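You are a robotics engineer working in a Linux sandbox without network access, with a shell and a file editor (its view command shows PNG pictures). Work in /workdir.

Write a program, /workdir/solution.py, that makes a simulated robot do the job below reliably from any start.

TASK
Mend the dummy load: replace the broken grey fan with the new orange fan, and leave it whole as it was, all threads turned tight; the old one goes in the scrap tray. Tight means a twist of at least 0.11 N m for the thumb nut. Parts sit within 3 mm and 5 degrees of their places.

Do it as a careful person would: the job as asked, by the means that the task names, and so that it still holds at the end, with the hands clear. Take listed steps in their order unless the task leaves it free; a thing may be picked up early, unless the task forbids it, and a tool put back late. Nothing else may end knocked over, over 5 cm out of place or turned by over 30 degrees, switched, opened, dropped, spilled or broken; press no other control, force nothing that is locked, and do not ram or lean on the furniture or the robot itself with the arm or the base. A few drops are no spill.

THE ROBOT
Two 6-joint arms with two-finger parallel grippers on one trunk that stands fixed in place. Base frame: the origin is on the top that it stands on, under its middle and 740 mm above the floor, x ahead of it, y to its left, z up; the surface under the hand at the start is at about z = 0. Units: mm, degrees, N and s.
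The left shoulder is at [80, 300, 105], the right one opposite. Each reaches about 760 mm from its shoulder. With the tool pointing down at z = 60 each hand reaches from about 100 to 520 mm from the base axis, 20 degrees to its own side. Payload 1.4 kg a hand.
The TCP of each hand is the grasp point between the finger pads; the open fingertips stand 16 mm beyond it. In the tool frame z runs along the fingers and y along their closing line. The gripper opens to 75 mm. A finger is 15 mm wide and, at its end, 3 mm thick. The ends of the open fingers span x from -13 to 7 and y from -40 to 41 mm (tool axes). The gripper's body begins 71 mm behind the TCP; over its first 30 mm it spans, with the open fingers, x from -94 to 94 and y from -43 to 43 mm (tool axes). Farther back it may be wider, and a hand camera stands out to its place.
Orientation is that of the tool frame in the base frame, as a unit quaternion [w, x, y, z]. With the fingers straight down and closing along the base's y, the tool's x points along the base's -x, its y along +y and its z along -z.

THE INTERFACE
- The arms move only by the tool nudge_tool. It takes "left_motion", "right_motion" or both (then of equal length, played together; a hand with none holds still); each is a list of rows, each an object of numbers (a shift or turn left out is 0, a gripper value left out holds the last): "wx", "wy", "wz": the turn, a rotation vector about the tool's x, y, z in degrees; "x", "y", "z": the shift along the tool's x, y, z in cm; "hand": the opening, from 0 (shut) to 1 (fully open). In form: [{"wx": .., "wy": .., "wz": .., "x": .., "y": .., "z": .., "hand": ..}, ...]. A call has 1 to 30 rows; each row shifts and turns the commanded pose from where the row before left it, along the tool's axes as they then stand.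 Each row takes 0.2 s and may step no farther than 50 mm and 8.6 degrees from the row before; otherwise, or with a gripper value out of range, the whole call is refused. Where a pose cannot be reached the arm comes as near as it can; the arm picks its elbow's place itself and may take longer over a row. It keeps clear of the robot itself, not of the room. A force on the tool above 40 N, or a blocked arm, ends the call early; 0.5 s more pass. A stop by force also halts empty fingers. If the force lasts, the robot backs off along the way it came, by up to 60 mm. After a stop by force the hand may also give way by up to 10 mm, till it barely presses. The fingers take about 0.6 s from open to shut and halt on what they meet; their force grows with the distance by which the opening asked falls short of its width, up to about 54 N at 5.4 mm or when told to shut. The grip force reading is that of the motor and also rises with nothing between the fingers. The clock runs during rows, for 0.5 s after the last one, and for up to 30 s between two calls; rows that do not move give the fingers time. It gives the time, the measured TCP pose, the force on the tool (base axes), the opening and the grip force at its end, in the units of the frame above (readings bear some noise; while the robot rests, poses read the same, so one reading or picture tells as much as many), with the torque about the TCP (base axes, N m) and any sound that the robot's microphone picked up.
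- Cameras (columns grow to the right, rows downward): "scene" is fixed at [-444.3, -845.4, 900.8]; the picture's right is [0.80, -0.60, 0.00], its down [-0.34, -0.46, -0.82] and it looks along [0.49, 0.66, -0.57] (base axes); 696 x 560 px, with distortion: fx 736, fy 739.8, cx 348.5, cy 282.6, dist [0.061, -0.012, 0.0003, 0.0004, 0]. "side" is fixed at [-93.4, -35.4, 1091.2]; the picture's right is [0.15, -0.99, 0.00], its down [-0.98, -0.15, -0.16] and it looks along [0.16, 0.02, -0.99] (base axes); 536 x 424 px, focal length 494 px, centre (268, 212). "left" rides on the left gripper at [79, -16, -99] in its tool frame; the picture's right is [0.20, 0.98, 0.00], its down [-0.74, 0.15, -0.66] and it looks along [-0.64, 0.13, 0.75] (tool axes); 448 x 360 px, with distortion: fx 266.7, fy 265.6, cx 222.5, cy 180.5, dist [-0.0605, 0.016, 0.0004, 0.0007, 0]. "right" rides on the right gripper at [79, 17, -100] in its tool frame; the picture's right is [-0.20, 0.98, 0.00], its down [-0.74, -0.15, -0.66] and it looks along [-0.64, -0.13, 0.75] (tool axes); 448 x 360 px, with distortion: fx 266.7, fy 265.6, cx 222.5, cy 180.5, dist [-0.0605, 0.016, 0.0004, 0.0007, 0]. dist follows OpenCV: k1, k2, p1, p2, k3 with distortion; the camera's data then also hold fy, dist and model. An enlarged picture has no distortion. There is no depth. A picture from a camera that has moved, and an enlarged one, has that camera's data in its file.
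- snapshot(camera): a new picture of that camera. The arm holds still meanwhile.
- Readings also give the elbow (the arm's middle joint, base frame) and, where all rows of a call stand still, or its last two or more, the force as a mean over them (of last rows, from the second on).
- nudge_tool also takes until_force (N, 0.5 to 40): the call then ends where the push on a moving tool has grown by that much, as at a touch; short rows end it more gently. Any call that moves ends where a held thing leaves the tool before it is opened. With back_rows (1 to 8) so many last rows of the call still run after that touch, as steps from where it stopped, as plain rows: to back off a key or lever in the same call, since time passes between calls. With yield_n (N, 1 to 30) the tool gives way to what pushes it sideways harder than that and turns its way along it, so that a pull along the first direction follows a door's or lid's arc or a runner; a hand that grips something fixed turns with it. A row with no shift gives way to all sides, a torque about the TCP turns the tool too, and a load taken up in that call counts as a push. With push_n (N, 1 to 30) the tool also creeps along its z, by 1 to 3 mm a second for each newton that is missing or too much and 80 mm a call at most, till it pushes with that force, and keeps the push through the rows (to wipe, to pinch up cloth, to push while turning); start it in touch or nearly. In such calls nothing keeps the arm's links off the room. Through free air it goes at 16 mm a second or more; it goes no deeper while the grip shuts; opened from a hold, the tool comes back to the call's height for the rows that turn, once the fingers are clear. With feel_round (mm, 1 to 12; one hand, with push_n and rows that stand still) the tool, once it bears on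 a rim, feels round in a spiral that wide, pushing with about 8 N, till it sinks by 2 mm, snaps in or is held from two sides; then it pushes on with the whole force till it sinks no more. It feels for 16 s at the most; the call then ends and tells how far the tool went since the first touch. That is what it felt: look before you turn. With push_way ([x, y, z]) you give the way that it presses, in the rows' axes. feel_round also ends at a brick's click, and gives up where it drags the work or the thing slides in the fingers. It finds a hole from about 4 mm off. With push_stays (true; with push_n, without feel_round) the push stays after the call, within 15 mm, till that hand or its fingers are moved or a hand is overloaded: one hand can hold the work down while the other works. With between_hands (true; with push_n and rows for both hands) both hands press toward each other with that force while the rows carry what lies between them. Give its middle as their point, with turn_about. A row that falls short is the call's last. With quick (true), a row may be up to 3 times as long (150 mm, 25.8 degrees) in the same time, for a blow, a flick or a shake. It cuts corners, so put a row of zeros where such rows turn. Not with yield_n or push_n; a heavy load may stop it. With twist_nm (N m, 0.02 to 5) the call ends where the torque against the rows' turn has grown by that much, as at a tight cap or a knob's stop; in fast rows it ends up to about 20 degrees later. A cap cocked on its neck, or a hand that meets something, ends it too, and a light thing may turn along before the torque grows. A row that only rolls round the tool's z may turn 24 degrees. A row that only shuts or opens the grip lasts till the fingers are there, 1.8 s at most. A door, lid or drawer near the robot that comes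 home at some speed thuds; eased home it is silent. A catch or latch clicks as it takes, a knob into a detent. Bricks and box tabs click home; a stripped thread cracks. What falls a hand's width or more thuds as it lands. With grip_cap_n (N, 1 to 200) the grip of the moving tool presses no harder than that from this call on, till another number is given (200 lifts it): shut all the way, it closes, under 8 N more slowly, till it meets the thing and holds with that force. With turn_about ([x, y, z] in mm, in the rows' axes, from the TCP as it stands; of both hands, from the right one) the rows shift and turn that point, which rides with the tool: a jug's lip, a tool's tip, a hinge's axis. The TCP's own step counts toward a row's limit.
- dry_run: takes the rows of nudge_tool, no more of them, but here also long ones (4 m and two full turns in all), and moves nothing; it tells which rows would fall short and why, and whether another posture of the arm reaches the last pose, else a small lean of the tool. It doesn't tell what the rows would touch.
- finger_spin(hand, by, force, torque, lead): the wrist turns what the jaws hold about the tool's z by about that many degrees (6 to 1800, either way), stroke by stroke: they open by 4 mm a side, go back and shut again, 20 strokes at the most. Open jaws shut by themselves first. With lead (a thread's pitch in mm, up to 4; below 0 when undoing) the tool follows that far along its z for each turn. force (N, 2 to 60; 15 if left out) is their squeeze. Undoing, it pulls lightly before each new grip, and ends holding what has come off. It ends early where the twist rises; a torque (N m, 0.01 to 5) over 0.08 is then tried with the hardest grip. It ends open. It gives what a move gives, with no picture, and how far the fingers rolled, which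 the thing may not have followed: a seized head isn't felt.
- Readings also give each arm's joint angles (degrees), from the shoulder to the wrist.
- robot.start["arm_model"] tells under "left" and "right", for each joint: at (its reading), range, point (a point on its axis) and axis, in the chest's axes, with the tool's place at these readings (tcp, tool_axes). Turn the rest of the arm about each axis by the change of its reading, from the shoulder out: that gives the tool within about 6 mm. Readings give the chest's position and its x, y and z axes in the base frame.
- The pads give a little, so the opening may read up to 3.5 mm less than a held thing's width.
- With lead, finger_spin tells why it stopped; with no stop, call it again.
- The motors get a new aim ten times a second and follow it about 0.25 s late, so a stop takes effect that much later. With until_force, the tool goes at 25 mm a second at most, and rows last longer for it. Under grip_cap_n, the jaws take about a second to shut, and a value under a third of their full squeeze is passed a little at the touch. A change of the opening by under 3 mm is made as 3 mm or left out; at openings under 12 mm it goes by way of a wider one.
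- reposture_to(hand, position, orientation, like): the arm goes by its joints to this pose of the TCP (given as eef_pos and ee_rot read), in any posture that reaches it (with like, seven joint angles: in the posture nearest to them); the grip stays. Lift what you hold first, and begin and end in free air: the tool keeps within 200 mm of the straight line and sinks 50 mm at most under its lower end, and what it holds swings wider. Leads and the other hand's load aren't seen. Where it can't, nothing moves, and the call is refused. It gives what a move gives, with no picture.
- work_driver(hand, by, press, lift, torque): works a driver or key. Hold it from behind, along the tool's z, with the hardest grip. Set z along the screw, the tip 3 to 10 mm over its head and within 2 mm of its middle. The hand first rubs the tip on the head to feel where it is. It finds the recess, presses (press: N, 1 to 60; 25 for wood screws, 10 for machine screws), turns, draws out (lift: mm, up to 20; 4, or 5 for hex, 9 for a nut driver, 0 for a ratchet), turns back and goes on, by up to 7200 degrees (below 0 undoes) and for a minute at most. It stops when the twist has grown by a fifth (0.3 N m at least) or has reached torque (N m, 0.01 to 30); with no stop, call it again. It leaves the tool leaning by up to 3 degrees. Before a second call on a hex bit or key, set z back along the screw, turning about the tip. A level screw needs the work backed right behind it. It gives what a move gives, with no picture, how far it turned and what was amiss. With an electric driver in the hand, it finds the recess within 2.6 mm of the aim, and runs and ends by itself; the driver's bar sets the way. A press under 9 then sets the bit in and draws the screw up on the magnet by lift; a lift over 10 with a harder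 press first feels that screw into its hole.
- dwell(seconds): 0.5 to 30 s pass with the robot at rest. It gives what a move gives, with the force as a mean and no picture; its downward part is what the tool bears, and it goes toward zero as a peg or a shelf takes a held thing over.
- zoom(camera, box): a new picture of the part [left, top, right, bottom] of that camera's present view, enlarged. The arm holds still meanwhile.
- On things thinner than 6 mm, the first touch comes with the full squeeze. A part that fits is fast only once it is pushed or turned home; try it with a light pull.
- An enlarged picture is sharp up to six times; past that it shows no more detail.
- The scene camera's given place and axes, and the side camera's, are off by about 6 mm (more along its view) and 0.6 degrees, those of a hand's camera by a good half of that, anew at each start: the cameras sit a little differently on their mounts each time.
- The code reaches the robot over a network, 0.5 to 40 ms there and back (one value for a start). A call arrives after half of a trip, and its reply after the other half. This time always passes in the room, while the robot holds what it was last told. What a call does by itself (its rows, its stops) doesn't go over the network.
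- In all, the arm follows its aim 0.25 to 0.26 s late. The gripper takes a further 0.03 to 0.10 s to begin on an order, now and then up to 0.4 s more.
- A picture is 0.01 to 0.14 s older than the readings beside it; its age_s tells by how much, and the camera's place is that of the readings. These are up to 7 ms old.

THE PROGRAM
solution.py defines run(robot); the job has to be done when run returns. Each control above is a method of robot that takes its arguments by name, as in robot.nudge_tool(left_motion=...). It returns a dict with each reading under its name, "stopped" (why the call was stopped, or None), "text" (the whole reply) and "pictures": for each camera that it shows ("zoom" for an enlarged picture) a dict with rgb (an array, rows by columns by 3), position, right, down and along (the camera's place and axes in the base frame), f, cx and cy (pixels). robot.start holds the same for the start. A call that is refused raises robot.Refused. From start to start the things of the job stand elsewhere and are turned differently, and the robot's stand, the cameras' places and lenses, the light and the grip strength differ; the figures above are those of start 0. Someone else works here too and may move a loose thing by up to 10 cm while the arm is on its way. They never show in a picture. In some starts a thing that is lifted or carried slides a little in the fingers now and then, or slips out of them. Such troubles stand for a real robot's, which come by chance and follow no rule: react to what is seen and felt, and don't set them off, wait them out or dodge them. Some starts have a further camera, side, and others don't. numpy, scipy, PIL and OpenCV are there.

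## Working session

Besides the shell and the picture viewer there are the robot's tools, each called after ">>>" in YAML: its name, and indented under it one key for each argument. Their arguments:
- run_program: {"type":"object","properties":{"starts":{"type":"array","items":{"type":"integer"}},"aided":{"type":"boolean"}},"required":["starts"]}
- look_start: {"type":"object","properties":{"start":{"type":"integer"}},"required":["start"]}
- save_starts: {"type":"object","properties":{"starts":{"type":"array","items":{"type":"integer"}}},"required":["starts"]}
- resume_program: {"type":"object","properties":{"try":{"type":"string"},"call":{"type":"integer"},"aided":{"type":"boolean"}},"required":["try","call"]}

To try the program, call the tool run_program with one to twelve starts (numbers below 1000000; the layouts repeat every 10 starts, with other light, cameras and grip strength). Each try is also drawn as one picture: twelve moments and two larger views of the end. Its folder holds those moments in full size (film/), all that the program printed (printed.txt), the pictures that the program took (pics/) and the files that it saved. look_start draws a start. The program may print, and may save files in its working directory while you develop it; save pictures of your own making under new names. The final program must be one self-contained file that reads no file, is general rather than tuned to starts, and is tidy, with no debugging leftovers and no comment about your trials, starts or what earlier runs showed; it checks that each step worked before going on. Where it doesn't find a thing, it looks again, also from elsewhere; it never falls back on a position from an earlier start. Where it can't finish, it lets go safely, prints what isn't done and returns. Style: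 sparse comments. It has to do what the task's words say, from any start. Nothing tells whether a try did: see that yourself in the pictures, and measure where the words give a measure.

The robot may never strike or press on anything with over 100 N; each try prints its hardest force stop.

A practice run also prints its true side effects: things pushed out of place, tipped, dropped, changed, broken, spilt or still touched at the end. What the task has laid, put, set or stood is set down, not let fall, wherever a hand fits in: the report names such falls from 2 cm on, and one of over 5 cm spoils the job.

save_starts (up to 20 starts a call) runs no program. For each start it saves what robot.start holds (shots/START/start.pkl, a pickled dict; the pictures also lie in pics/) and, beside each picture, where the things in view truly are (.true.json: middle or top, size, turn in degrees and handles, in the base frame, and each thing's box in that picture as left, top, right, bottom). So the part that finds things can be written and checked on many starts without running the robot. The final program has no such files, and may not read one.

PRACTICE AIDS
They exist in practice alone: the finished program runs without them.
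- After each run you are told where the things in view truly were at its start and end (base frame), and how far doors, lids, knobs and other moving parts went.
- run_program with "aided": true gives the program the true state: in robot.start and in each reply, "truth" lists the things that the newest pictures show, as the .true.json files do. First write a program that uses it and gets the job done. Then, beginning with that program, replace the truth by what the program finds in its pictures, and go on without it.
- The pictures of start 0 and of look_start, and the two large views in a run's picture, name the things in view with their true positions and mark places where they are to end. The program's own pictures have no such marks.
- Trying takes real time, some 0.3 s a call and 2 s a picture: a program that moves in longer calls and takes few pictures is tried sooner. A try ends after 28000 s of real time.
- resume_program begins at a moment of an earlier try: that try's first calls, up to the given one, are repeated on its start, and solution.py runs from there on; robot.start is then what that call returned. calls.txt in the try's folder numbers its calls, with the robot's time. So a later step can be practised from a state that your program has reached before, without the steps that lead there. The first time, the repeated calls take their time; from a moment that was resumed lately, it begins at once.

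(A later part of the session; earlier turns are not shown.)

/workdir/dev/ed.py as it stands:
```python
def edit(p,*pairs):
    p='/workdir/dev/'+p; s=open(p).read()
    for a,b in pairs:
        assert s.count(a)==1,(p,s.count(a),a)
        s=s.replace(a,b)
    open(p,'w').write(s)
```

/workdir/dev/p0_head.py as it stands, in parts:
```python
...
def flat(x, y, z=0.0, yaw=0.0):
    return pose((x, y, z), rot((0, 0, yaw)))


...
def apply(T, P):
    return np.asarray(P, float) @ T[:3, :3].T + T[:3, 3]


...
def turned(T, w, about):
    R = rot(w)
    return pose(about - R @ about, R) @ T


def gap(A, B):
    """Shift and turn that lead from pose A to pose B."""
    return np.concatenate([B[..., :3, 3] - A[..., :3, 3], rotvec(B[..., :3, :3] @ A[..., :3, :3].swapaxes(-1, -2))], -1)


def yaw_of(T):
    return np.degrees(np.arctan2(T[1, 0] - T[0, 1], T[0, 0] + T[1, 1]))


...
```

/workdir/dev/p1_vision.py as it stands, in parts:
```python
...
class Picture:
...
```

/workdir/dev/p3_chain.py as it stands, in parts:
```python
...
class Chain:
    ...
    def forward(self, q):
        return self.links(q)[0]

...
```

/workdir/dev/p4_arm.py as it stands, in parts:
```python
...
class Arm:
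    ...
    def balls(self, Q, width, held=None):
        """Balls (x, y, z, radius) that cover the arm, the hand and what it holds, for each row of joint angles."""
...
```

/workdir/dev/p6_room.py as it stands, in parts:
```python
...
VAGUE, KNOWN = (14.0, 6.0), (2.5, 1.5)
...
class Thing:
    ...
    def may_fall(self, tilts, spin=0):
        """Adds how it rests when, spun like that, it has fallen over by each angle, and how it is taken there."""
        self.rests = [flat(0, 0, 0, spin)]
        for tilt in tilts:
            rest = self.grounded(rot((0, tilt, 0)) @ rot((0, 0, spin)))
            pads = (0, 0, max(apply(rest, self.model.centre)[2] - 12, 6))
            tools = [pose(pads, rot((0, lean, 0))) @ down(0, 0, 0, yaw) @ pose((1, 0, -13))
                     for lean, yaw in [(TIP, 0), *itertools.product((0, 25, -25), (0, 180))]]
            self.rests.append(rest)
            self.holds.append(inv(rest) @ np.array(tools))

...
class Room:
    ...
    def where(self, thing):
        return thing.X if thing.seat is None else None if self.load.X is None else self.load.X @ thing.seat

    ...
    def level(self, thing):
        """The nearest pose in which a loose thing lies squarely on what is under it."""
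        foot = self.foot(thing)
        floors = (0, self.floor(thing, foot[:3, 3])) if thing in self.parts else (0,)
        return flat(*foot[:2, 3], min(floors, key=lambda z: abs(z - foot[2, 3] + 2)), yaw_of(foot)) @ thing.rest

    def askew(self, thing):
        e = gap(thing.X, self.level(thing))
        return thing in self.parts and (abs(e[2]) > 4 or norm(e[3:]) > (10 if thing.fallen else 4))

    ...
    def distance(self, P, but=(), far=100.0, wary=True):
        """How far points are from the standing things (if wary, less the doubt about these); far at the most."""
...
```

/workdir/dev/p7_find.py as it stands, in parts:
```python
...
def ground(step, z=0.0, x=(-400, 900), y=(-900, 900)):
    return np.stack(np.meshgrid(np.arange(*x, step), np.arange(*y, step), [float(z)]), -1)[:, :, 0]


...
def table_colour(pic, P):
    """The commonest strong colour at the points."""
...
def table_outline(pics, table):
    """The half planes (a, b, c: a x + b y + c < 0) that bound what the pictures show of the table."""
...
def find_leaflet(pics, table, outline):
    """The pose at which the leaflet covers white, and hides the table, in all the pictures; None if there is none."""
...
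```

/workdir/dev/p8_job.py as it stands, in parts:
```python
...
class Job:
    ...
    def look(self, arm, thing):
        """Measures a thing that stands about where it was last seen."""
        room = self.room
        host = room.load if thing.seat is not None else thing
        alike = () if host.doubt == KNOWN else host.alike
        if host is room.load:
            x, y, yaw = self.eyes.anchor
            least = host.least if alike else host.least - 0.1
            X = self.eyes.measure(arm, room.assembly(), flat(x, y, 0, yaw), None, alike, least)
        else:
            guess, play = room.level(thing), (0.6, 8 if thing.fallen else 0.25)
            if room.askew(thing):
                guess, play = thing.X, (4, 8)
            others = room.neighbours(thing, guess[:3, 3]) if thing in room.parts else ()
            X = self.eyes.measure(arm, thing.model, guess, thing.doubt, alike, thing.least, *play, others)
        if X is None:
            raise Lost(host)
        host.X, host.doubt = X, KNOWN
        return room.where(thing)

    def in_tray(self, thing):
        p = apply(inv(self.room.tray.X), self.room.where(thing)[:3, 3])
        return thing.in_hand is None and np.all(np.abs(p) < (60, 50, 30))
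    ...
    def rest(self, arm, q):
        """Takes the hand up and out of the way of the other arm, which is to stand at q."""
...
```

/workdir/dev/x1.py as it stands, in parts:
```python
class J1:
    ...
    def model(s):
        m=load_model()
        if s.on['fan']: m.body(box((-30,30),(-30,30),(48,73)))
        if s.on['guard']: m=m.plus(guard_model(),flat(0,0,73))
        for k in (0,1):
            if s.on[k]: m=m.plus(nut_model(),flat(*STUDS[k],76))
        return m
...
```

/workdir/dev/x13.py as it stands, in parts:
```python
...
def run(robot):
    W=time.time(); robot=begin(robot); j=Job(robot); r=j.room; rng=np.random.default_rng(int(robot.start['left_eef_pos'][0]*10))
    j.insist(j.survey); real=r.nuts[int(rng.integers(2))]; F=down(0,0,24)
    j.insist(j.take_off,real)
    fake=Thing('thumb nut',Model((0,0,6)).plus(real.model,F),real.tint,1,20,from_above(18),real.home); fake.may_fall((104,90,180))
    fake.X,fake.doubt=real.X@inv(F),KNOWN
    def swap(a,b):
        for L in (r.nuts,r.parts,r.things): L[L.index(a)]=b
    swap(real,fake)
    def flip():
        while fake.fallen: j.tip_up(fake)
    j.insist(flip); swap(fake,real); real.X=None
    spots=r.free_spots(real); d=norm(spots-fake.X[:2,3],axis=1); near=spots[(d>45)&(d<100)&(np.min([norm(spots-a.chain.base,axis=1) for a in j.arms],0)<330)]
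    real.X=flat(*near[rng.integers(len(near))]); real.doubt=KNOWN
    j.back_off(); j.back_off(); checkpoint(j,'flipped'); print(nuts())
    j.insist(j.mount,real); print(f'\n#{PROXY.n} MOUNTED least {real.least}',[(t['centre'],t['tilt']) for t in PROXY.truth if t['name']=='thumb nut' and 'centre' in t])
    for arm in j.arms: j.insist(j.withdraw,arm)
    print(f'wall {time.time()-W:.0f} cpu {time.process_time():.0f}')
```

```bash
cd /workdir; ls shots | tr '\n' ' '; ls runs/043_start29/pics | head -8; cat dev/mk; sed -n 1,50p dev/plan_tip.py; sed -n 1,93p dev/planlib.py | head -60
```

```text
0 1 10 11 12 13 14 15 16 17 18 19 2 3 4 5 6 7 8 9 000_left.json
000_left.png
000_right.json
000_right.png
000_scene.json
000_scene.png
000_side.json
000_side.png
#!/bin/bash
# usage: dev/mk script.py  -> runs the library parts + util + script
cd /workdir; cat dev/p[0-8]_*.py dev/util.py "$1" > /tmp/run_$$.py; shift; python3 /tmp/run_$$.py "$@"; rm /tmp/run_$$.py
VERB='-v' in sys.argv
import traceback
def say(*a):
    if a[0]=='TROUBLE': LOG.append('!'+a[1][:40])
def brief(): pass
class R:
    def __init__(s,st): s.start=st
    Refused=KeyError
LOG=[]
def tele(self,path,still=1,width=None,**o):
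    self.q=np.array(path[-1])-self.offset; self.aim=self.q
    if self.slack(np.array(path)).min()<1: LOG.append('SLACK %.0f'%self.slack(np.array(path)).min())
    if width is not None: self.width=width
    return 'x' if o.get('twist_nm',1)<.2 else None
Arm.follow=tele; Arm.resync=lambda s:None; Arm.nudge=lambda s,*a,**k:None
def _set(s,T,*a,**k): s.go(T); return True
class _Z(dict):
    def __missing__(s,k): return [0,0,0]
Arm.reply=property(lambda s:_Z(),lambda s,v:None)
Arm.settle=_set
def _cal(s): s.calibrated=True; return 1
Arm.calibrate=_cal
Eyes.measure=lambda s,arm,model,guess,*a,**k:guess
Eyes.in_hand=lambda s,*a,**k:True
class PJ(Job):
    def take(s,arm,thing,grasp):
        def g(w,f=None): arm.width=w or thing.width
        arm.grip=g; LOG.append(f'{arm.side[0]}:{thing.name[:5]}'+('/' if grasp[2,2]>-.99 else '')+('^' if grasp[2,3]>30 else '')+'f%d'%arm.folded(arm.chain.solve(s.room.where(thing)@grasp)[None])[0]); Job.take(s,arm,thing,grasp)
    def bear_down(s,arm,T): s.slide(arm,T); LOG.append('@%d,%d'%(T[0,3],T[1,3]))
    def unscrew(s,nut):
        arm=s.main
        def g(w,f=None): arm.width=w or 20
        arm.grip=g; Job.unscrew(s,nut)
    def rest(s,arm,q):
        Job.rest(s,arm,q); LOG.append('rest:%s%d,%d'%(arm.side[0],*arm.tool[:2,3]))
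    def start_thread(s,arm,place):
        a=heading(arm.tool); g=arm.grip; arm.grip=lambda *a:0; Job.start_thread(s,arm,place); arm.grip=g; LOG.append('s%d'%((a-heading(arm.tool))%360)); return True
    def screw(s,nut):
        arm=s.main
        def g(w,f=None): arm.width=w or 20
        arm.grip=g; Job.screw(s,nut)
    def tighten(s,*a): return True
    def look_on_load(s,arm,thing): return gap(thing.home,thing.seat)*(thing not in s.room.nuts)
    def twist(s,arm): return 1
    def bare(s,*a): return True
    def recover(s,thing): pass
    def travel(s,arm,T,width=None):
        Job.travel(s,arm,T,width)
_route=Room.route
def route(s,arm,T,width):
VERB='-v' in sys.argv
import traceback
def say(*a):
    if a[0]=='TROUBLE': LOG.append('!'+a[1][:40])
def brief(): pass
class R:
    def __init__(s,st): s.start=st
    Refused=KeyError
LOG=[]
def tele(self,path,still=1,width=None,**o):
    self.q=np.array(path[-1])-self.offset; self.aim=self.q
    if self.slack(np.array(path)).min()<1: LOG.append('SLACK %.0f'%self.slack(np.array(path)).min())
    if width is not None: self.width=width
    return 'x' if o.get('twist_nm',1)<.2 else None
Arm.follow=tele; Arm.resync=lambda s:None; Arm.nudge=lambda s,*a,**k:None
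def _set(s,T,*a,**k): s.go(T); return True
class _Z(dict):
    def __missing__(s,k): return [0,0,0]
Arm.reply=property(lambda s:_Z(),lambda s,v:None)
Arm.settle=_set
def _cal(s): s.calibrated=True; return 1
Arm.calibrate=_cal
Eyes.measure=lambda s,arm,model,guess,*a,**k:guess
Eyes.in_hand=lambda s,*a,**k:True
class PJ(Job):
    def take(s,arm,thing,grasp):
        def g(w,f=None): arm.width=w or thing.width
        arm.grip=g; LOG.append(f'{arm.side[0]}:{thing.name[:5]}'+('/' if grasp[2,2]>-.99 else '')+('^' if grasp[2,3]>30 else '')+'f%d'%arm.folded(arm.chain.solve(s.room.where(thing)@grasp)[None])[0]); Job.take(s,arm,thing,grasp)
    def bear_down(s,arm,T): s.slide(arm,T); LOG.append('@%d,%d'%(T[0,3],T[1,3]))
    def unscrew(s,nut):
        arm=s.main
        def g(w,f=None): arm.width=w or 20
        arm.grip=g; Job.unscrew(s,nut)
    def rest(s,arm,q):
        Job.rest(s,arm,q); LOG.append('rest:%s%d,%d'%(arm.side[0],*arm.tool[:2,3]))
    def start_thread(s,arm,place):
        a=heading(arm.tool); g=arm.grip; arm.grip=lambda *a:0; Job.start_thread(s,arm,place); arm.grip=g; LOG.append('s%d'%((a-heading(arm.tool))%360)); return True
    def screw(s,nut):
        arm=s.main
        def g(w,f=None): arm.width=w or 20
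        arm.grip=g; Job.screw(s,nut)
    def tighten(s,*a): return True
    def look_on_load(s,arm,thing): return gap(thing.home,thing.seat)*(thing not in s.room.nuts)
    def twist(s,arm): return 1
    def bare(s,*a): return True
    def recover(s,thing): pass
    def travel(s,arm,T,width=None):
        Job.travel(s,arm,T,width)
_route=Room.route
def route(s,arm,T,width):
    try: p=_route(s,arm,T,width)
    except Trouble:
        def who(q):
            P,rad=arm.balls(q[None],max(width,arm.width),arm.held)
            d={t.name:(s.distance(P,[u for u in s.things if u is not t])-rad)[0] for t in s.standing()}
            k=min(d,key=lambda k:d[k].min()); return f'{k} {d[k].min():.0f} ball {d[k].argmin()} all {s.clearance(arm,q[None],width,arm.held,wary=True)[0]:.0f} q {q.round()}'
        if VERB: LOG.append(f'\n   from {arm.tool[:3,3].round()} [{who(arm.joints)}]\n   to {T[:3,3].round()} [{who(arm.chain.solve(T))}]\n')
        raise
    c=s.clearance(arm,p,max(width,arm.width),arm.held,wary=True)
    o=s.overhang(arm,p).max()
```

>>> save_starts:
  starts: [29]

```text
shots/29: start.pkl, pics/000_scene.true.json, pics/000_right.true.json, pics/000_left.true.json, pics/000_side.true.json
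```

```bash
cd /workdir; cat dev/util.py | head -30; cat > /tmp/t1.py <<'E'
def say(*a): pass
try:
    st=pickle.load(open('shots/29/start.pkl','rb'))
    tr=json.load(open('shots/29/pics/000_scene.true.json'))
    tr=tr if isinstance(tr,list) else tr.get('things',tr)
    L=[t for t in tr if 'leaf' in t['name']][0]; print(L)
    class R:
        start=st
    j=Job(R()); r=j.room
    pics={c:Picture(d) for c,d in st['pictures'].items()}
    col=[table_colour(p,ground(8,0,(0,400),(-350,350))) for p in pics.values()]
    r.table_colour=np.median([c for c in col if c is not None],0)
    r.table=table_outline([pics[c] for c in j.fixed],r.table_colour)
    X=find_leaflet(list(pics.values()),r.table_colour,r.table); print('est',X[:3,3],yaw_of(X))
    arm=j.arms[0]
    for name,Y in(('est',X),('true',flat(*L['centre'][:2],0,L['yaw']))):
        r.leaflet.X=Y
        for q in([35.8, 11.7, 113.2, 50.3, 92.1, 7.0],[55.6, 34.4, 98.6, 70.0, 116.0, -24.7],[-0.4, 0.9, 144.6, 38.6, 53.9, 92.1]):
            P,rad=arm.balls(np.array([q]),35); d=r.distance(P,[r.stand],wary=False)[0]-rad; k=d.argmin()
            print(name,q,d.min().round(),k,P[0,k].round(),rad[k],arm.chain.forward(np.array(q))[:3,3])
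except Exception as e:
    import traceback; print(traceback.format_exc(limit=-2))
E
dev/mk /tmp/t1.py; grep -n "^#12[0-9]\|^#13[0-2]" runs/043_start29/moves.txt | cut -c1-200
```

```text
import pickle, glob, json, time, sys
np.set_printoptions(precision=2,suppress=True,linewidth=200)
def overlay(pic,items,z=2):
    im=cv2.resize(np.clip(pic.rgb,0,255).astype(np.uint8)[:,:,::-1],None,fx=z,fy=z,interpolation=cv2.INTER_CUBIC).copy()
    for it in items:
        model,X=it[:2]; others=it[2] if len(it)>2 else ()
        E,uv,n=in_picture(pic,model.edges(X,pic.eye,others),X)
        if not len(E): continue
        off,clear=find_edges(pic,E,uv,n,2)
        for p,o,c in zip(uv,off,clear):
            q=((p+.5)*z-.5)*16
            cv2.circle(im,(int(q[0]),int(q[1])),18,(0,255,255) if (abs(o)<1 and c>.3) else (255,0,255),-1,cv2.LINE_AA,4)
    return im
def sheet(ims,name,cols=2):
    h=max(i.shape[0] for i in ims);w=max(i.shape[1] for i in ims)
    ims=[cv2.copyMakeBorder(i,0,h-i.shape[0],0,w-i.shape[1],0) for i in ims]
    while len(ims)%cols: ims.append(np.zeros_like(ims[0]))
    cv2.imwrite(name,np.vstack([np.hstack(ims[i:i+cols]) for i in range(0,len(ims),cols)]))
def true_pose(o,name,k=0):
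    t=[t for t in o['truth'] if t['name']==name and 'centre' in t][k]
    X=flat(*t['centre'][:2],t['foot_top_z'][0],t['yaw'])
    return X@flat(0,3.5) if name in('new orange fan','broken grey fan') else X
def rpose(o,h):
    q=o[h+'_ee_rot']; return pose(o[h+'_eef_pos'],Rotation.from_quat([q[1],q[2],q[3],q[0]]).as_matrix())
def calib(s,h):
    p=Picture(s['pictures'][h]); p.T=inv(rpose(s,h))@p.T; M=fingers_model(75)
    f=max((fit([p],M,X,[3]*3+[.3]*3,(4,3,2,1),prior=np.eye(4)) for X in sweep(p,M,[np.eye(4)],10)),key=lambda f:f.share)
    return inv(f.X)@p.T

def start_of(n):
{'name': 'fan leaflet', 'centre': [463.0, 52.0, 133.0], 'size': [420.0, 193.0, 265.0], 'yaw': -75.0, 'tilt': 0, 'foot_top_z': [0.0, 265.0], 'box': [363, 30, 700, 365]}
est [465.  45.   0.] 105.00000000000001
est [35.8, 11.7, 113.2, 50.3, 92.1, 7.0] 0.0 17 [375. 120. 109.] 10.0 [292.02 133.54  29.39]
est [55.6, 34.4, 98.6, 70.0, 116.0, -24.7] 31.0 0 [307. 133.   8.] 2.5 [285.47 129.01  16.99]
est [-0.4, 0.9, 144.6, 38.6, 53.9, 92.1] 15.0 32 [288. 242.  23.] 14.0 [261.97 167.81  18.97]
true [35.8, 11.7, 113.2, 50.3, 92.1, 7.0] 0.0 17 [375. 120. 109.] 10.0 [292.02 133.54  29.39]
true [55.6, 34.4, 98.6, 70.0, 116.0, -24.7] 31.0 0 [307. 133.   8.] 2.5 [285.47 129.01  16.99]
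true [-0.4, 0.9, 144.6, 38.6, 53.9, 92.1] 15.0 32 [288. 242.  23.] 14.0 [261.97 167.81  18.97]
169:#121 t=182.9 nudge_tool left rows=2 {} p=[282.9, 126.9, 35.9] q=[54.6, 35.7, 0.0, 92.4, 78.4, 112.4, -26.5] F=[-0.3, 0.4, 0.5] M=[0.01, 0.07, -0.02] w=34.6 g=0.0 {}
170:#122 t=183.8 nudge_tool left rows=2 {} p=[283.1, 126.9, 35.1] q=[54.7, 35.7, 0.0, 92.6, 78.1, 112.4, -26.9] F=[1.0, -0.1, 0.7] M=[0.0, 0.07, 0.07] w=34.6 g=0.0 {}
171:#123 t=185.1 nudge_tool left rows=4 {} p=[280.7, 127.8, 13.6] q=[55.1, 37.5, 0.0, 95.2, 73.9, 112.7, -26.5] F=[-0.2, -0.7, 2.1] M=[0.05, 0.08, -0.01] w=34.6 g=0.1 {}
174:#125 t=186.2 nudge_tool left rows=2 {} p=[280.7, 127.7, 15.6] q=[55.6, 35.7, 0.0, 97.1, 72.1, 113.9, -25.3] F=[1.0, -3.7, 0.4] M=[-0.01, 0.11, 0.01] w=34.6 g=0.4 {}
175:#126 t=187.1 nudge_tool left rows=2 {} p=[280.3, 128.1, 15.0] q=[55.6, 35.8, 0.0, 97.1, 72.0, 114.1, -24.7] F=[-0.2, -0.8, 3.2] M=[-0.03, 0.12, 0.0] w=34.6 g=0.7 {}
178:#128 t=188.1 nudge_tool left rows=2 {} p=[280.4, 128.5, 16.4] q=[55.8, 34.4, 0.0, 98.6, 70.5, 114.8, -24.0] F=[0.2, -3.7, 2.9] M=[-0.01, 0.12, 0.0] w=34.6 g=0.6 {}
179:#129 t=189.1 nudge_tool left rows=2 {} p=[280.2, 128.2, 15.8] q=[55.9, 34.5, 0.0, 98.6, 70.5, 114.8, -23.9] F=[-0.8, -1.3, 4.1] M=[-0.03, 0.18, 0.07] w=34.9 g=0.4 {}
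182:#131 t=190.1 nudge_tool left rows=2 {} p=[281.1, 129.2, 15.5] q=[55.6, 34.4, 0.0, 98.7, 70.3, 114.5, -25.2] F=[-1.2, -1.3, 4.2] M=[0.02, 0.09, 0.02] w=34.6 g=0.4 {}
183:#132 t=191.1 nudge_tool left rows=2 {} p=[281.1, 129.5, 15.8] q=[55.6, 34.5, 0.0, 98.7, 70.4, 114.7, -24.6] F=[-2.8, -2.0, 4.2] M=[-0.01, 0.17, 0.03] w=34.9 g=0.3 {}
```

```bash
cd /workdir; mkdir -p dev/bak43; cp dev/p[0-8]_*.py dev/bak43/; python3 - <<'E'
import sys; sys.path.insert(0,'dev')
from ed import edit
edit('dev/p8_job.py',
('''            guess, play = room.level(thing), (0.6, 8 if thing.fallen else 0.25)
''','''            guess, play = room.level(thing), (0.6, 8 if abs(thing.rest[2, 2]) < 0.9 else 0.25)
'''),
('''        host.X, host.doubt = X, KNOWN
        return room.where(thing)
''','''        host.X, host.doubt = X, KNOWN
        if thing.fallen and not room.askew(thing):
            thing.X = turned(X, gap(X, room.level(thing))[3:], apply(X, thing.model.centre))
        return room.where(thing)
'''))
edit('dev/p6_room.py',("self.model.centre)[2] - 12, 6))","self.model.centre)[2] - 12, 7))"))
edit('dev/x13.py',("may_fall((104,90,180))","may_fall((90,180))"))
E
dev/build dev/x13.py; grep -n "least" dev/p6_room.py | head
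```

```text
18:    least: the share of its edges that a picture has to show."""
24:        self.doubt, self.alike, self.least = VAGUE, (), 0.55
281:            least = np.minimum(room[0] - 1 + way / 15, room[-1] - 1 + (way[-1] - way) / 15).clip(None, 3)
282:            return cost if np.all(room > least) else np.inf, path[1:]
Traceback (most recent call last):
  File "<stdin>", line 3, in <module>
  File "/workdir/dev/ed.py", line 2, in edit
    p='/workdir/dev/'+p; s=open(p).read()
                           ~~~~^^^
FileNotFoundError: [Errno 2] No such file or directory: '/workdir/dev/dev/p8_job.py'
```

```bash
cd /workdir; python3 - <<'E'
import sys; sys.path.insert(0,'dev')
from ed import edit
edit('p8_job.py',
('''            guess, play = room.level(thing), (0.6, 8 if thing.fallen else 0.25)
''','''            guess, play = room.level(thing), (0.6, 8 if abs(thing.rest[2, 2]) < 0.9 else 0.25)
'''),
('''        host.X, host.doubt = X, KNOWN
        return room.where(thing)
''','''        host.X, host.doubt = X, KNOWN
        if thing.fallen and not room.askew(thing):
            thing.X = turned(X, gap(X, room.level(thing))[3:], apply(X, thing.model.centre))
        return room.where(thing)
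'''))
edit('p6_room.py',("self.model.centre)[2] - 12, 6))","self.model.centre)[2] - 12, 7))"))
edit('x13.py',("may_fall((104,90,180))","may_fall((90,180))"))
E
dev/build dev/x13.py; diff <(cat dev/bak43/p*.py) <(cat dev/p[0-8]_*.py)
```

```text
970c970
<             pads = (0, 0, max(apply(rest, self.model.centre)[2] - 12, 6))
---
>             pads = (0, 0, max(apply(rest, self.model.centre)[2] - 12, 7))
1524c1524
<             guess, play = room.level(thing), (0.6, 8 if thing.fallen else 0.25)
---
>             guess, play = room.level(thing), (0.6, 8 if abs(thing.rest[2, 2]) < 0.9 else 0.25)
1531a1532,1533
>         if thing.fallen and not room.askew(thing):
>             thing.X = turned(X, gap(X, room.level(thing))[3:], apply(X, thing.model.centre))
```

>>> run_program:
  starts: [20,21,22,23,24,25,26,27,28,29]
  aided: true

```text
start 20: the program crashed; ended at 1453 s after 667 calls; force stops 0; side effects: none; picture: runs/045_start20/film.png
truly, at the start (base frame, mm): dummy load middle [172.0, 105.0, 41.0], turned -97.0 degrees; new orange fan middle [28.0, -119.0, 13.0], turned 65.0 degrees; white fan guard middle [172.0, 105.0, 81.0], turned -97.0 degrees; thumb nut middle [151.0, 133.0, 88.0], turned -97.0 degrees; thumb nut middle [194.0, 77.0, 88.0], turned -97.0 degrees; broken grey fan middle [169.0, 106.0, 61.0], turned -97.0 degrees; scrap tray top [209.0, 352.0, 4.0], turned -61.0 degrees; scrap tray middle [209.0, 352.0, 14.0], turned -61.0 degrees; fan leaflet middle [460.0, 53.0, 133.0], turned -82.0 degrees
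truly, at the end (base frame, mm): dummy load middle [172.0, 105.0, 41.0], turned -97.0 degrees; new orange fan middle [28.0, -119.0, 13.0], turned 65.0 degrees; white fan guard middle [172.0, 105.0, 81.0], turned -97.0 degrees; thumb nut middle [151.0, 133.0, 88.0], turned -97.0 degrees; thumb nut middle [280.0, 500.0, 10.0], turned 77.0 degrees; broken grey fan middle [169.0, 106.0, 61.0], turned -97.0 degrees; scrap tray top [209.0, 352.0, 4.0], turned -61.0 degrees; scrap tray middle [209.0, 352.0, 14.0], turned -61.0 degrees; fan leaflet middle [460.0, 53.0, 133.0], turned -82.0 degrees
#131 tipped k1 [([366.0, 352.0, 9.0], 76)] #184 tipped k0 [([306.0, 496.0, 12.0], 180)] [flipped #188 t=295] [([306.0, 496.0, 12.0], 180)]
#190 TROUBLE Lost('the thumb nut is not where it was')
#196 found thumb nut k3 [320. 497.   6.] truth [([306.0, 496.0, 12.0], 180)]    #209 nudge_tool {} w=0.0 stopped in row 8 (left hand): the held thing left the tool; the commanded pose is now the measured one
#209 TROUBLE Lost('the thumb nut is not where it was')
   #210 reposture_to {} w=0.0 stopped (left hand): the held thing left the tool; the commanded pose is now the measured one
#275 TROUBLE Lost('the thumb nut cannot be found')
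#338 TROUBLE Lost('the thumb nut cannot be found')
#402 TROUBLE Lost('the thumb nut cannot be found')
#472 TROUBLE Lost('the thumb nut cannot be found')
#535 TROUBLE Lost('the thumb nut cannot be found')
#602 TROUBLE Lost('the thumb nut cannot be found')
#667 TROUBLE Lost('the thumb nut cannot be found')
Traceback (most recent call last):
  File "solution.py", line 2266, in run
    j.insist(j.mount,real); print(f'\n#{PROXY.n} MOUNTED least {real.least}',[(t['centre'],t['tilt']) for t in PROXY.truth if t['name']=='thumb nut' and 'centre' in t])
    ~~~~~~~~^^^^^^^^^^^^^^
  File "solution.py", line 2135, in insist
    self.recover(lost)
    ~~~~~~~~~~~~^^^^^^
  File "solution.py", line 2122, in recover
    self.seek(thing)
    ~~~~~~~~~^^^^^^^
  File "solution.py", line 2244, in seek
    _seek(s,thing,pics)
    ~~~~~^^^^^^^^^^^^^^
  File "solution.py", line 1454, in seek
    raise Lost(thing, "cannot be found")
<run_path>.Lost: the thumb nut cannot be found

start 21: the program ran to its end; ended at 426 s after 311 calls; force stops 0; side effects: none; picture: runs/045_start21/film.png
truly, at the start (base frame, mm): dummy load middle [171.0, 69.0, 41.0], turned -62.0 degrees; new orange fan middle [101.0, -149.0, 13.0], turned -140.0 degrees; white fan guard middle [171.0, 69.0, 81.0], turned -62.0 degrees; thumb nut middle [137.0, 79.0, 88.0], turned -62.0 degrees; thumb nut middle [205.0, 58.0, 88.0], turned -62.0 degrees; broken grey fan middle [168.0, 67.0, 61.0], turned -62.0 degrees; scrap tray top [236.0, 324.0, 4.0], turned -78.0 degrees; scrap tray middle [236.0, 324.0, 14.0], turned -78.0 degrees; fan leaflet middle [449.0, 195.0, 133.0], turned -94.0 degrees
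truly, at the end (base frame, mm): dummy load middle [171.0, 69.0, 41.0], turned -62.0 degrees; new orange fan middle [101.0, -149.0, 13.0], turned -140.0 degrees; white fan guard middle [171.0, 69.0, 81.0], turned -62.0 degrees; thumb nut middle [138.0, 79.0, 88.0], turned -62.0 degrees; thumb nut middle [205.0, 58.0, 92.0], turned -100.0 degrees; broken grey fan middle [168.0, 67.0, 61.0], turned -62.0 degrees; scrap tray top [236.0, 324.0, 4.0], turned -78.0 degrees; scrap tray middle [236.0, 324.0, 14.0], turned -78.0 degrees; fan leaflet middle [449.0, 195.0, 133.0], turned -94.0 degrees
#127 tipped k1 [([284.0, 133.0, 10.0], 90)] #167 tipped k0 [([281.0, 135.0, 12.0], 180)] [flipped #171 t=247] [([281.0, 135.0, 12.0], 180)]
#173 TROUBLE Lost('the thumb nut is not where it was')
#179 found thumb nut k3 [286. 136.   6.] truth [([281.0, 135.0, 12.0], 180)] #225 tipped k2 [([269.0, 141.0, 9.0], 75)] #227 TROUBLE Lost('the thumb nut is not where it was')
#233 found thumb nut k1 [280. 140.  11.] truth [([269.0, 141.0, 9.0], 75)] #276 tipped k0 [([294.0, 140.0, 12.0], 0)] 
#307 MOUNTED least 0.51 [([138.0, 79.0, 88.0], 0), ([205.0, 58.0, 92.0], 0)]
wall 779 cpu 44

start 22: the program ran to its end; ended at 409 s after 289 calls; force stops 0; side effects: none; picture: runs/045_start22/film.png
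truly, at the start (base frame, mm): dummy load middle [190.0, 20.0, 41.0], turned 137.0 degrees; new orange fan middle [233.0, 248.0, 13.0], turned 10.0 degrees; white fan guard middle [190.0, 20.0, 81.0], turned 137.0 degrees; thumb nut middle [225.0, 21.0, 88.0], turned 137.0 degrees; thumb nut middle [155.0, 18.0, 88.0], turned 137.0 degrees; broken grey fan middle [192.0, 22.0, 61.0], turned 137.0 degrees; scrap tray top [277.0, -204.0, 4.0], turned 87.0 degrees; scrap tray middle [277.0, -204.0, 14.0], turned 87.0 degrees
truly, at the end (base frame, mm): dummy load middle [190.0, 20.0, 41.0], turned 137.0 degrees; new orange fan middle [233.0, 248.0, 13.0], turned 10.0 degrees; white fan guard middle [190.0, 20.0, 81.0], turned 137.0 degrees; thumb nut middle [225.0, 21.0, 88.0], turned 137.0 degrees; thumb nut middle [155.0, 18.0, 92.0], turned -22.0 degrees; broken grey fan middle [192.0, 22.0, 61.0], turned 137.0 degrees; scrap tray top [277.0, -204.0, 4.0], turned 87.0 degrees; scrap tray middle [277.0, -204.0, 14.0], turned 87.0 degrees
#105 tipped k1 [([258.0, 410.0, 10.0], 90)] #125 tipped k0 [([217.0, 560.0, 12.0], 180)] [flipped #129 t=205] [([217.0, 560.0, 12.0], 180)]
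#131 TROUBLE Lost('the thumb nut is not where it was')
#137 found thumb nut k3 [223. 562.   6.] truth [([217.0, 560.0, 12.0], 180)] #144 TROUBLE Lost('the thumb nut is not where it was')
#154 found thumb nut k3 [222. 563.   6.] truth [([217.0, 560.0, 12.0], 180)] #161 TROUBLE Lost('the thumb nut is not where it was')
#171 found thumb nut k3 [222. 563.   6.] truth [([217.0, 560.0, 12.0], 180)] #197 tipped k2 [([212.0, 570.0, 9.0], 75)] #247 tipped k0 [([217.0, 558.0, 12.0], 0)] 
#285 MOUNTED least 0.47000000000000003 [([225.0, 21.0, 88.0], 0), ([155.0, 18.0, 92.0], 0)]
wall 779 cpu 63

start 23: the program ran to its end; ended at 396 s after 272 calls; force stops 0; side effects: none; picture: runs/045_start23/film.png
truly, at the start (base frame, mm): dummy load middle [342.0, 303.0, 41.0], turned -79.0 degrees; new orange fan middle [135.0, 28.0, 13.0], turned 62.0 degrees; white fan guard middle [342.0, 303.0, 81.0], turned -79.0 degrees; thumb nut middle [313.0, 322.0, 88.0], turned -79.0 degrees; thumb nut middle [372.0, 283.0, 88.0], turned -79.0 degrees; broken grey fan middle [339.0, 302.0, 61.0], turned -79.0 degrees; scrap tray top [436.0, 555.0, 4.0], turned -111.0 degrees; fan leaflet middle [534.0, 117.0, 133.0], turned -124.0 degrees; scrap tray middle [436.0, 555.0, 14.0], turned -111.0 degrees
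truly, at the end (base frame, mm): dummy load middle [343.0, 303.0, 41.0], turned -79.0 degrees; new orange fan middle [135.0, 28.0, 13.0], turned 62.0 degrees; white fan guard middle [342.0, 303.0, 81.0], turned -79.0 degrees; thumb nut middle [313.0, 322.0, 88.0], turned -79.0 degrees; thumb nut middle [372.0, 283.0, 92.0], turned -19.0 degrees; broken grey fan middle [339.0, 302.0, 61.0], turned -79.0 degrees; scrap tray top [436.0, 555.0, 4.0], turned -111.0 degrees; scrap tray middle [436.0, 555.0, 14.0], turned -111.0 degrees; fan leaflet middle [534.0, 117.0, 133.0], turned -124.0 degrees
#105 tipped k1 [([361.0, 146.0, 10.0], 90)] #148 tipped k0 [([316.0, 64.0, 12.0], 180)] [flipped #152 t=227] [([316.0, 64.0, 12.0], 180)]
#155 TROUBLE Lost('the thumb nut is not where it was')
#173 found thumb nut k3 [304.  56.   6.] truth [([316.0, 64.0, 12.0], 180)] #193 tipped k2 [([270.0, 59.0, 9.0], 75)] #235 tipped k0 [([272.0, 31.0, 12.0], 0)] 
#268 MOUNTED least 0.55 [([313.0, 322.0, 88.0], 0), ([372.0, 283.0, 92.0], 0)]
wall 770 cpu 55

start 24: the program ran to its end; ended at 362 s after 270 calls; force stops 0; side effects: none; picture: runs/045_start24/film.png
truly, at the start (base frame, mm): dummy load middle [332.0, 331.0, 41.0], turned -169.0 degrees; new orange fan middle [140.0, 47.0, 13.0], turned 89.0 degrees; white fan guard middle [332.0, 331.0, 81.0], turned -169.0 degrees; thumb nut middle [352.0, 361.0, 88.0], turned -169.0 degrees; thumb nut middle [313.0, 302.0, 88.0], turned -169.0 degrees; broken grey fan middle [332.0, 335.0, 61.0], turned -169.0 degrees; scrap tray top [446.0, 518.0, 4.0], turned -133.0 degrees; fan leaflet middle [479.0, 134.0, 133.0], turned -140.0 degrees; scrap tray middle [446.0, 518.0, 14.0], turned -133.0 degrees
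truly, at the end (base frame, mm): dummy load middle [332.0, 332.0, 41.0], turned -169.0 degrees; new orange fan middle [140.0, 47.0, 13.0], turned 89.0 degrees; white fan guard middle [332.0, 332.0, 81.0], turned -169.0 degrees; thumb nut middle [352.0, 361.0, 92.0], turned 152.0 degrees; thumb nut middle [313.0, 302.0, 88.0], turned -169.0 degrees; broken grey fan middle [332.0, 335.0, 61.0], turned -169.0 degrees; scrap tray top [446.0, 518.0, 4.0], turned -133.0 degrees; scrap tray middle [446.0, 518.0, 14.0], turned -133.0 degrees; fan leaflet middle [479.0, 134.0, 133.0], turned -140.0 degrees
#111 tipped k1 [([288.0, 464.0, 10.0], 90)] #156 tipped k0 [([282.0, 460.0, 12.0], 180)] [flipped #160 t=230] [([282.0, 460.0, 12.0], 180)]
#162 TROUBLE Lost('the thumb nut is not where it was')
#168 found thumb nut k3 [285. 462.   6.] truth [([282.0, 460.0, 12.0], 180)] #188 tipped k2 [([292.0, 495.0, 9.0], 75)] #237 tipped k0 [([331.0, 453.0, 12.0], 0)] 
#267 MOUNTED least 0.55 [([352.0, 361.0, 92.0], 0), ([313.0, 302.0, 88.0], 0)]
wall 713 cpu 34

start 25: the program ran to its end; ended at 408 s after 301 calls; force stops 0; side effects: none; picture: runs/045_start25/film.png
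truly, at the start (base frame, mm): dummy load middle [338.0, 317.0, 41.0], turned -99.0 degrees; new orange fan middle [212.0, 89.0, 13.0], turned 34.0 degrees; white fan guard middle [338.0, 317.0, 81.0], turned -99.0 degrees; thumb nut middle [318.0, 345.0, 88.0], turned -99.0 degrees; thumb nut middle [359.0, 288.0, 88.0], turned -99.0 degrees; broken grey fan middle [335.0, 317.0, 61.0], turned -99.0 degrees; scrap tray top [491.0, 497.0, 4.0], turned -128.0 degrees; scrap tray middle [491.0, 497.0, 14.0], turned -128.0 degrees; fan leaflet middle [463.0, 39.0, 133.0], turned -153.0 degrees
truly, at the end (base frame, mm): dummy load middle [338.0, 317.0, 41.0], turned -99.0 degrees; new orange fan middle [212.0, 89.0, 13.0], turned 34.0 degrees; white fan guard middle [338.0, 317.0, 81.0], turned -99.0 degrees; thumb nut middle [318.0, 345.0, 88.0], turned -99.0 degrees; thumb nut middle [359.0, 288.0, 92.0], turned -106.0 degrees; broken grey fan middle [335.0, 317.0, 61.0], turned -99.0 degrees; scrap tray top [491.0, 497.0, 4.0], turned -128.0 degrees; scrap tray middle [491.0, 497.0, 14.0], turned -128.0 degrees; fan leaflet middle [463.0, 39.0, 133.0], turned -153.0 degrees
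#98 tipped k1 [([317.0, 500.0, 10.0], 90)] #145 tipped k0 [([295.0, 500.0, 12.0], 180)] [flipped #149 t=225] [([295.0, 500.0, 12.0], 180)]
#151 TROUBLE Lost('the thumb nut is not where it was')
#157 found thumb nut k3 [305. 499.   6.] truth [([295.0, 500.0, 12.0], 180)] #178 tipped k2 [([323.0, 475.0, 9.0], 76)] #180 TROUBLE Lost('the thumb nut is not where it was')
#186 found thumb nut k1 [339. 480.  11.] truth [([323.0, 475.0, 9.0], 76)] #227 tipped k0 [([307.0, 475.0, 12.0], 0)] 
#297 MOUNTED least 0.51 [([318.0, 345.0, 88.0], 0), ([359.0, 288.0, 92.0], 0)]
wall 752 cpu 38

start 26: the program crashed; ended at 155 s after 83 calls; force stops 0; side effects: none; picture: runs/045_start26/film.png
truly, at the start (base frame, mm): dummy load middle [170.0, -21.0, 41.0], turned -119.0 degrees; new orange fan middle [243.0, -321.0, 13.0], turned 28.0 degrees; white fan guard middle [170.0, -21.0, 81.0], turned -119.0 degrees; thumb nut middle [160.0, 13.0, 88.0], turned -119.0 degrees; thumb nut middle [179.0, -55.0, 88.0], turned -119.0 degrees; broken grey fan middle [167.0, -20.0, 61.0], turned -119.0 degrees; scrap tray top [256.0, 260.0, 4.0], turned -82.0 degrees; scrap tray middle [256.0, 260.0, 14.0], turned -82.0 degrees; fan leaflet middle [454.0, -116.0, 133.0], turned -92.0 degrees
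truly, at the end (base frame, mm): dummy load middle [170.0, -21.0, 41.0], turned -119.0 degrees; new orange fan middle [243.0, -321.0, 13.0], turned 28.0 degrees; white fan guard middle [170.0, -21.0, 81.0], turned -119.0 degrees; thumb nut middle [160.0, 13.0, 88.0], turned -119.0 degrees; thumb nut middle [235.0, -146.0, 12.0], turned -15.0 degrees; broken grey fan middle [167.0, -20.0, 61.0], turned -119.0 degrees; scrap tray top [256.0, 260.0, 4.0], turned -82.0 degrees; scrap tray middle [256.0, 260.0, 14.0], turned -82.0 degrees; fan leaflet middle [454.0, -116.0, 133.0], turned -92.0 degrees
#77 TROUBLE Trouble('no hand can bring the thumb nut to its place')
#79 TROUBLE Trouble('no hand can bring the thumb nut to its place')
#81 TROUBLE Trouble('no hand can bring the thumb nut to its place')
#83 TROUBLE Trouble('no hand can bring the thumb nut to its place')
#83 TROUBLE Trouble('no hand can bring the thumb nut to its place')
#83 TROUBLE Trouble('no hand can bring the thumb nut to its place')
#83 TROUBLE Trouble('no hand can bring the thumb nut to its place')
#83 TROUBLE Trouble('no hand can bring the thumb nut to its place')
#83 TROUBLE Trouble('no hand can bring the thumb nut to its place')
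Traceback (most recent call last):
  File "solution.py", line 2262, in run
    j.insist(flip); swap(fake,real); real.X=None
    ~~~~~~~~^^^^^^
  File "solution.py", line 2137, in insist
    return step(*things)
  File "solution.py", line 2261, in flip
    while fake.fallen: j.tip_up(fake)
                       ~~~~~~~~^^^^^^
  File "solution.py", line 2249, in tip_up
    _tip(s,t); print(f'#{PROXY.n} tipped k{t.fallen}',nuts(),end=' ')
    ~~~~^^^^^
  File "solution.py", line 1836, in tip_up
    self.set_down(self.fetch(thing, lambda: goals, 7), goals)
                  ~~~~~~~~~~^^^^^^^^^^^^^^^^^^^^^^^^^
  File "solution.py", line 1852, in fetch
    between = self.relay(thing, goals())
  File "solution.py", line 1661, in relay
    raise Trouble(f"no hand can bring the {thing.name} to its place")
<run_path>.Trouble: no hand can bring the thumb nut to its place

start 27: the program crashed; ended at 607 s after 449 calls; force stops 0; side effects: none; picture: runs/045_start27/film.png
truly, at the start (base frame, mm): dummy load middle [325.0, 254.0, 41.0], turned -112.0 degrees; new orange fan middle [105.0, 78.0, 13.0], turned 112.0 degrees; white fan guard middle [325.0, 254.0, 81.0], turned -112.0 degrees; thumb nut middle [311.0, 286.0, 88.0], turned -112.0 degrees; thumb nut middle [339.0, 221.0, 88.0], turned -112.0 degrees; broken grey fan middle [322.0, 255.0, 61.0], turned -112.0 degrees; scrap tray top [384.0, 493.0, 4.0], turned -167.0 degrees; scrap tray middle [384.0, 493.0, 14.0], turned -167.0 degrees; fan leaflet middle [563.0, 115.0, 133.0], turned -141.0 degrees
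truly, at the end (base frame, mm): dummy load middle [325.0, 254.0, 41.0], turned -112.0 degrees; new orange fan middle [105.0, 78.0, 13.0], turned 112.0 degrees; white fan guard middle [325.0, 254.0, 81.0], turned -112.0 degrees; thumb nut middle [311.0, 286.0, 88.0], turned -112.0 degrees; thumb nut middle [317.0, -134.0, 12.0], turned 137.0 degrees; broken grey fan middle [322.0, 255.0, 61.0], turned -112.0 degrees; scrap tray middle [384.0, 493.0, 14.0], turned -167.0 degrees; fan leaflet middle [563.0, 115.0, 133.0], turned -141.0 degrees
pped in row 8 (left hand): the held thing left the tool; the commanded pose is now the measured one
#280 TROUBLE Lost('the thumb nut is not where it was')
#294 found thumb nut k3 [195. -39.   6.] truth [([195.0, -34.0, 12.0], 180)] #298 TROUBLE Lost('the thumb nut is not where it was')
#321 found thumb nut k3 [ 224. -130.    6.] truth [([218.0, -124.0, 12.0], 180)] #349 tipped k2 [([289.0, -75.0, 10.0], 90)] #350 TROUBLE NoWay('the arm finds no free way')
#368 TROUBLE Trouble('the fingers do not get round the thumb nut')
   #419 nudge_tool {} w=4.7 stopped in row 8 (right hand): the held thing left the tool; the commanded pose is now the measured one
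#419 TROUBLE Lost('the thumb nut is not where it was')
#425 found thumb nut k1 [280. -95.  11.] truth [([279.0, -93.0, 9.0], 78)] #448 tipped k0 [([317.0, -134.0, 12.0], 0)] #449 TROUBLE NoWay('the arm finds no free way')
#449 TROUBLE NoWay('the arm finds no free way')
#449 TROUBLE NoWay('the arm finds no free way')
Traceback (most recent call last):
  File "solution.py", line 2266, in run
    j.insist(j.mount,real); print(f'\n#{PROXY.n} MOUNTED least {real.least}',[(t['centre'],t['tilt']) for t in PROXY.truth if t['name']=='thumb nut' and 'centre' in t])
    ~~~~~~~~^^^^^^^^^^^^^^
  File "solution.py", line 2137, in insist
    return step(*things)
  File "solution.py", line 1880, in mount
    arm = self.bring(thing, lambda: room.load.X @ places)
  File "solution.py", line 1821, in bring
    return self.fetch(thing, goals, 4)
           ~~~~~~~~~~^^^^^^^^^^^^^^^^^
  File "solution.py", line 1850, in fetch
    self.take(plan[0], thing, plan[1])
    ~~~~~~~~~^^^^^^^^^^^^^^^^^^^^^^^^^
  File "solution.py", line 1706, in take
    if not self.reach_round(arm, thing, grasp):
           ~~~~~~~~~~~~~~~~^^^^^^^^^^^^^^^^^^^
  File "solution.py", line 1687, in reach_round
    self.travel(arm, raised(X @ grasp, max(self.rise(X), 35, over * (thing.seat is None))), thing.opening)
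    ~~~~~~~~~~~^^^^^^^^^^^^^^^^^^^^^^^^^^^^^^^^^^^^^^^^^^^^^^^^^^^^^^^^^^^^^^^^^^^^^^^^^^^^^^^^^^^^^^^^^^^
  File "solution.py", line 1575, in travel
    path = self.room.route(arm, T, width or arm.width)
  File "solution.py", line 1219, in route
    raise NoWay("the arm finds no free way")
<run_path>.NoWay: the arm finds no free way

start 28: the program ran to its end; ended at 452 s after 382 calls; force stops 0; side effects: none; picture: runs/045_start28/film.png
truly, at the start (base frame, mm): dummy load middle [184.0, -133.0, 41.0], turned -45.0 degrees; new orange fan middle [261.0, 52.0, 13.0], turned 66.0 degrees; white fan guard middle [184.0, -133.0, 81.0], turned -45.0 degrees; thumb nut middle [149.0, -133.0, 88.0], turned -45.0 degrees; thumb nut middle [219.0, -133.0, 88.0], turned -45.0 degrees; broken grey fan middle [182.0, -136.0, 61.0], turned -45.0 degrees; scrap tray top [172.0, 184.0, 4.0], turned -89.0 degrees; scrap tray middle [172.0, 184.0, 14.0], turned -89.0 degrees; fan leaflet middle [452.0, -41.0, 133.0], turned -98.0 degrees
truly, at the end (base frame, mm): dummy load middle [184.0, -133.0, 41.0], turned -45.0 degrees; new orange fan middle [261.0, 52.0, 13.0], turned 66.0 degrees; white fan guard middle [184.0, -133.0, 81.0], turned -45.0 degrees; thumb nut middle [149.0, -133.0, 88.0], turned -45.0 degrees; thumb nut middle [219.0, -133.0, 92.0], turned 89.0 degrees; broken grey fan middle [182.0, -136.0, 61.0], turned -45.0 degrees; scrap tray top [172.0, 184.0, 4.0], turned -89.0 degrees; scrap tray middle [172.0, 184.0, 14.0], turned -89.0 degrees; fan leaflet middle [452.0, -41.0, 133.0], turned -98.0 degrees
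#105 TROUBLE Trouble('the thumb nut cannot be made out in the fingers')
#109 TROUBLE Trouble('the thumb nut cannot be made out in the fingers')
#119 tipped k1 [([338.0, -441.0, 10.0], 90)] #173 tipped k0 [] [flipped #177 t=240] []
#179 TROUBLE Lost('the thumb nut is not where it was')
#185 found thumb nut k3 [ 348. -460.    6.] truth [] #194 TROUBLE Lost('the thumb nut is not where it was')
#220 found thumb nut k3 [ 345. -459.    6.] truth [] #229 TROUBLE Lost('the thumb nut is not where it was')
#244 found thumb nut k3 [ 344. -457.    6.] truth [] #291 tipped k2 [([346.0, -451.0, 10.0], 90)] #343 tipped k0 [([328.0, -453.0, 12.0], 0)] 
#378 MOUNTED least 0.47000000000000003 [([149.0, -133.0, 88.0], 0), ([219.0, -133.0, 92.0], 0)]
wall 827 cpu 58

start 29: the program ran to its end; ended at 417 s after 307 calls; force stops 0; side effects: none; picture: runs/045_start29/film.png
truly, at the start (base frame, mm): dummy load middle [167.0, 124.0, 41.0], turned -68.0 degrees; new orange fan middle [186.0, -73.0, 13.0], turned 153.0 degrees; white fan guard middle [167.0, 124.0, 81.0], turned -68.0 degrees; thumb nut middle [135.0, 139.0, 88.0], turned -68.0 degrees; thumb nut middle [200.0, 110.0, 88.0], turned -68.0 degrees; broken grey fan middle [164.0, 123.0, 61.0], turned -68.0 degrees; scrap tray top [219.0, 392.0, 4.0], turned -90.0 degrees; scrap tray middle [219.0, 392.0, 14.0], turned -90.0 degrees; fan leaflet middle [463.0, 52.0, 133.0], turned -75.0 degrees
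truly, at the end (base frame, mm): dummy load middle [167.0, 124.0, 41.0], turned -68.0 degrees; new orange fan middle [186.0, -73.0, 13.0], turned 153.0 degrees; white fan guard middle [167.0, 124.0, 81.0], turned -68.0 degrees; thumb nut middle [135.0, 139.0, 92.0], turned -62.0 degrees; thumb nut middle [200.0, 110.0, 88.0], turned -68.0 degrees; broken grey fan middle [164.0, 123.0, 61.0], turned -68.0 degrees; scrap tray top [219.0, 392.0, 4.0], turned -90.0 degrees; scrap tray middle [219.0, 392.0, 14.0], turned -90.0 degrees; fan leaflet middle [463.0, 52.0, 133.0], turned -75.0 degrees
#139 tipped k1 [([272.0, 116.0, 10.0], 90)] #182 tipped k0 [([292.0, 82.0, 12.0], 180)] [flipped #186 t=253] [([292.0, 82.0, 12.0], 180)]
#188 TROUBLE Lost('the thumb nut is not where it was')
#194 found thumb nut k3 [280.  81.   6.] truth [([292.0, 82.0, 12.0], 180)] #239 tipped k2 [([290.0, 91.0, 10.0], 90)] #276 tipped k0 [([290.0, 62.0, 12.0], 0)] 
#303 MOUNTED least 0.55 [([135.0, 139.0, 92.0], 0), ([200.0, 110.0, 88.0], 0)]
wall 750 cpu 41
```

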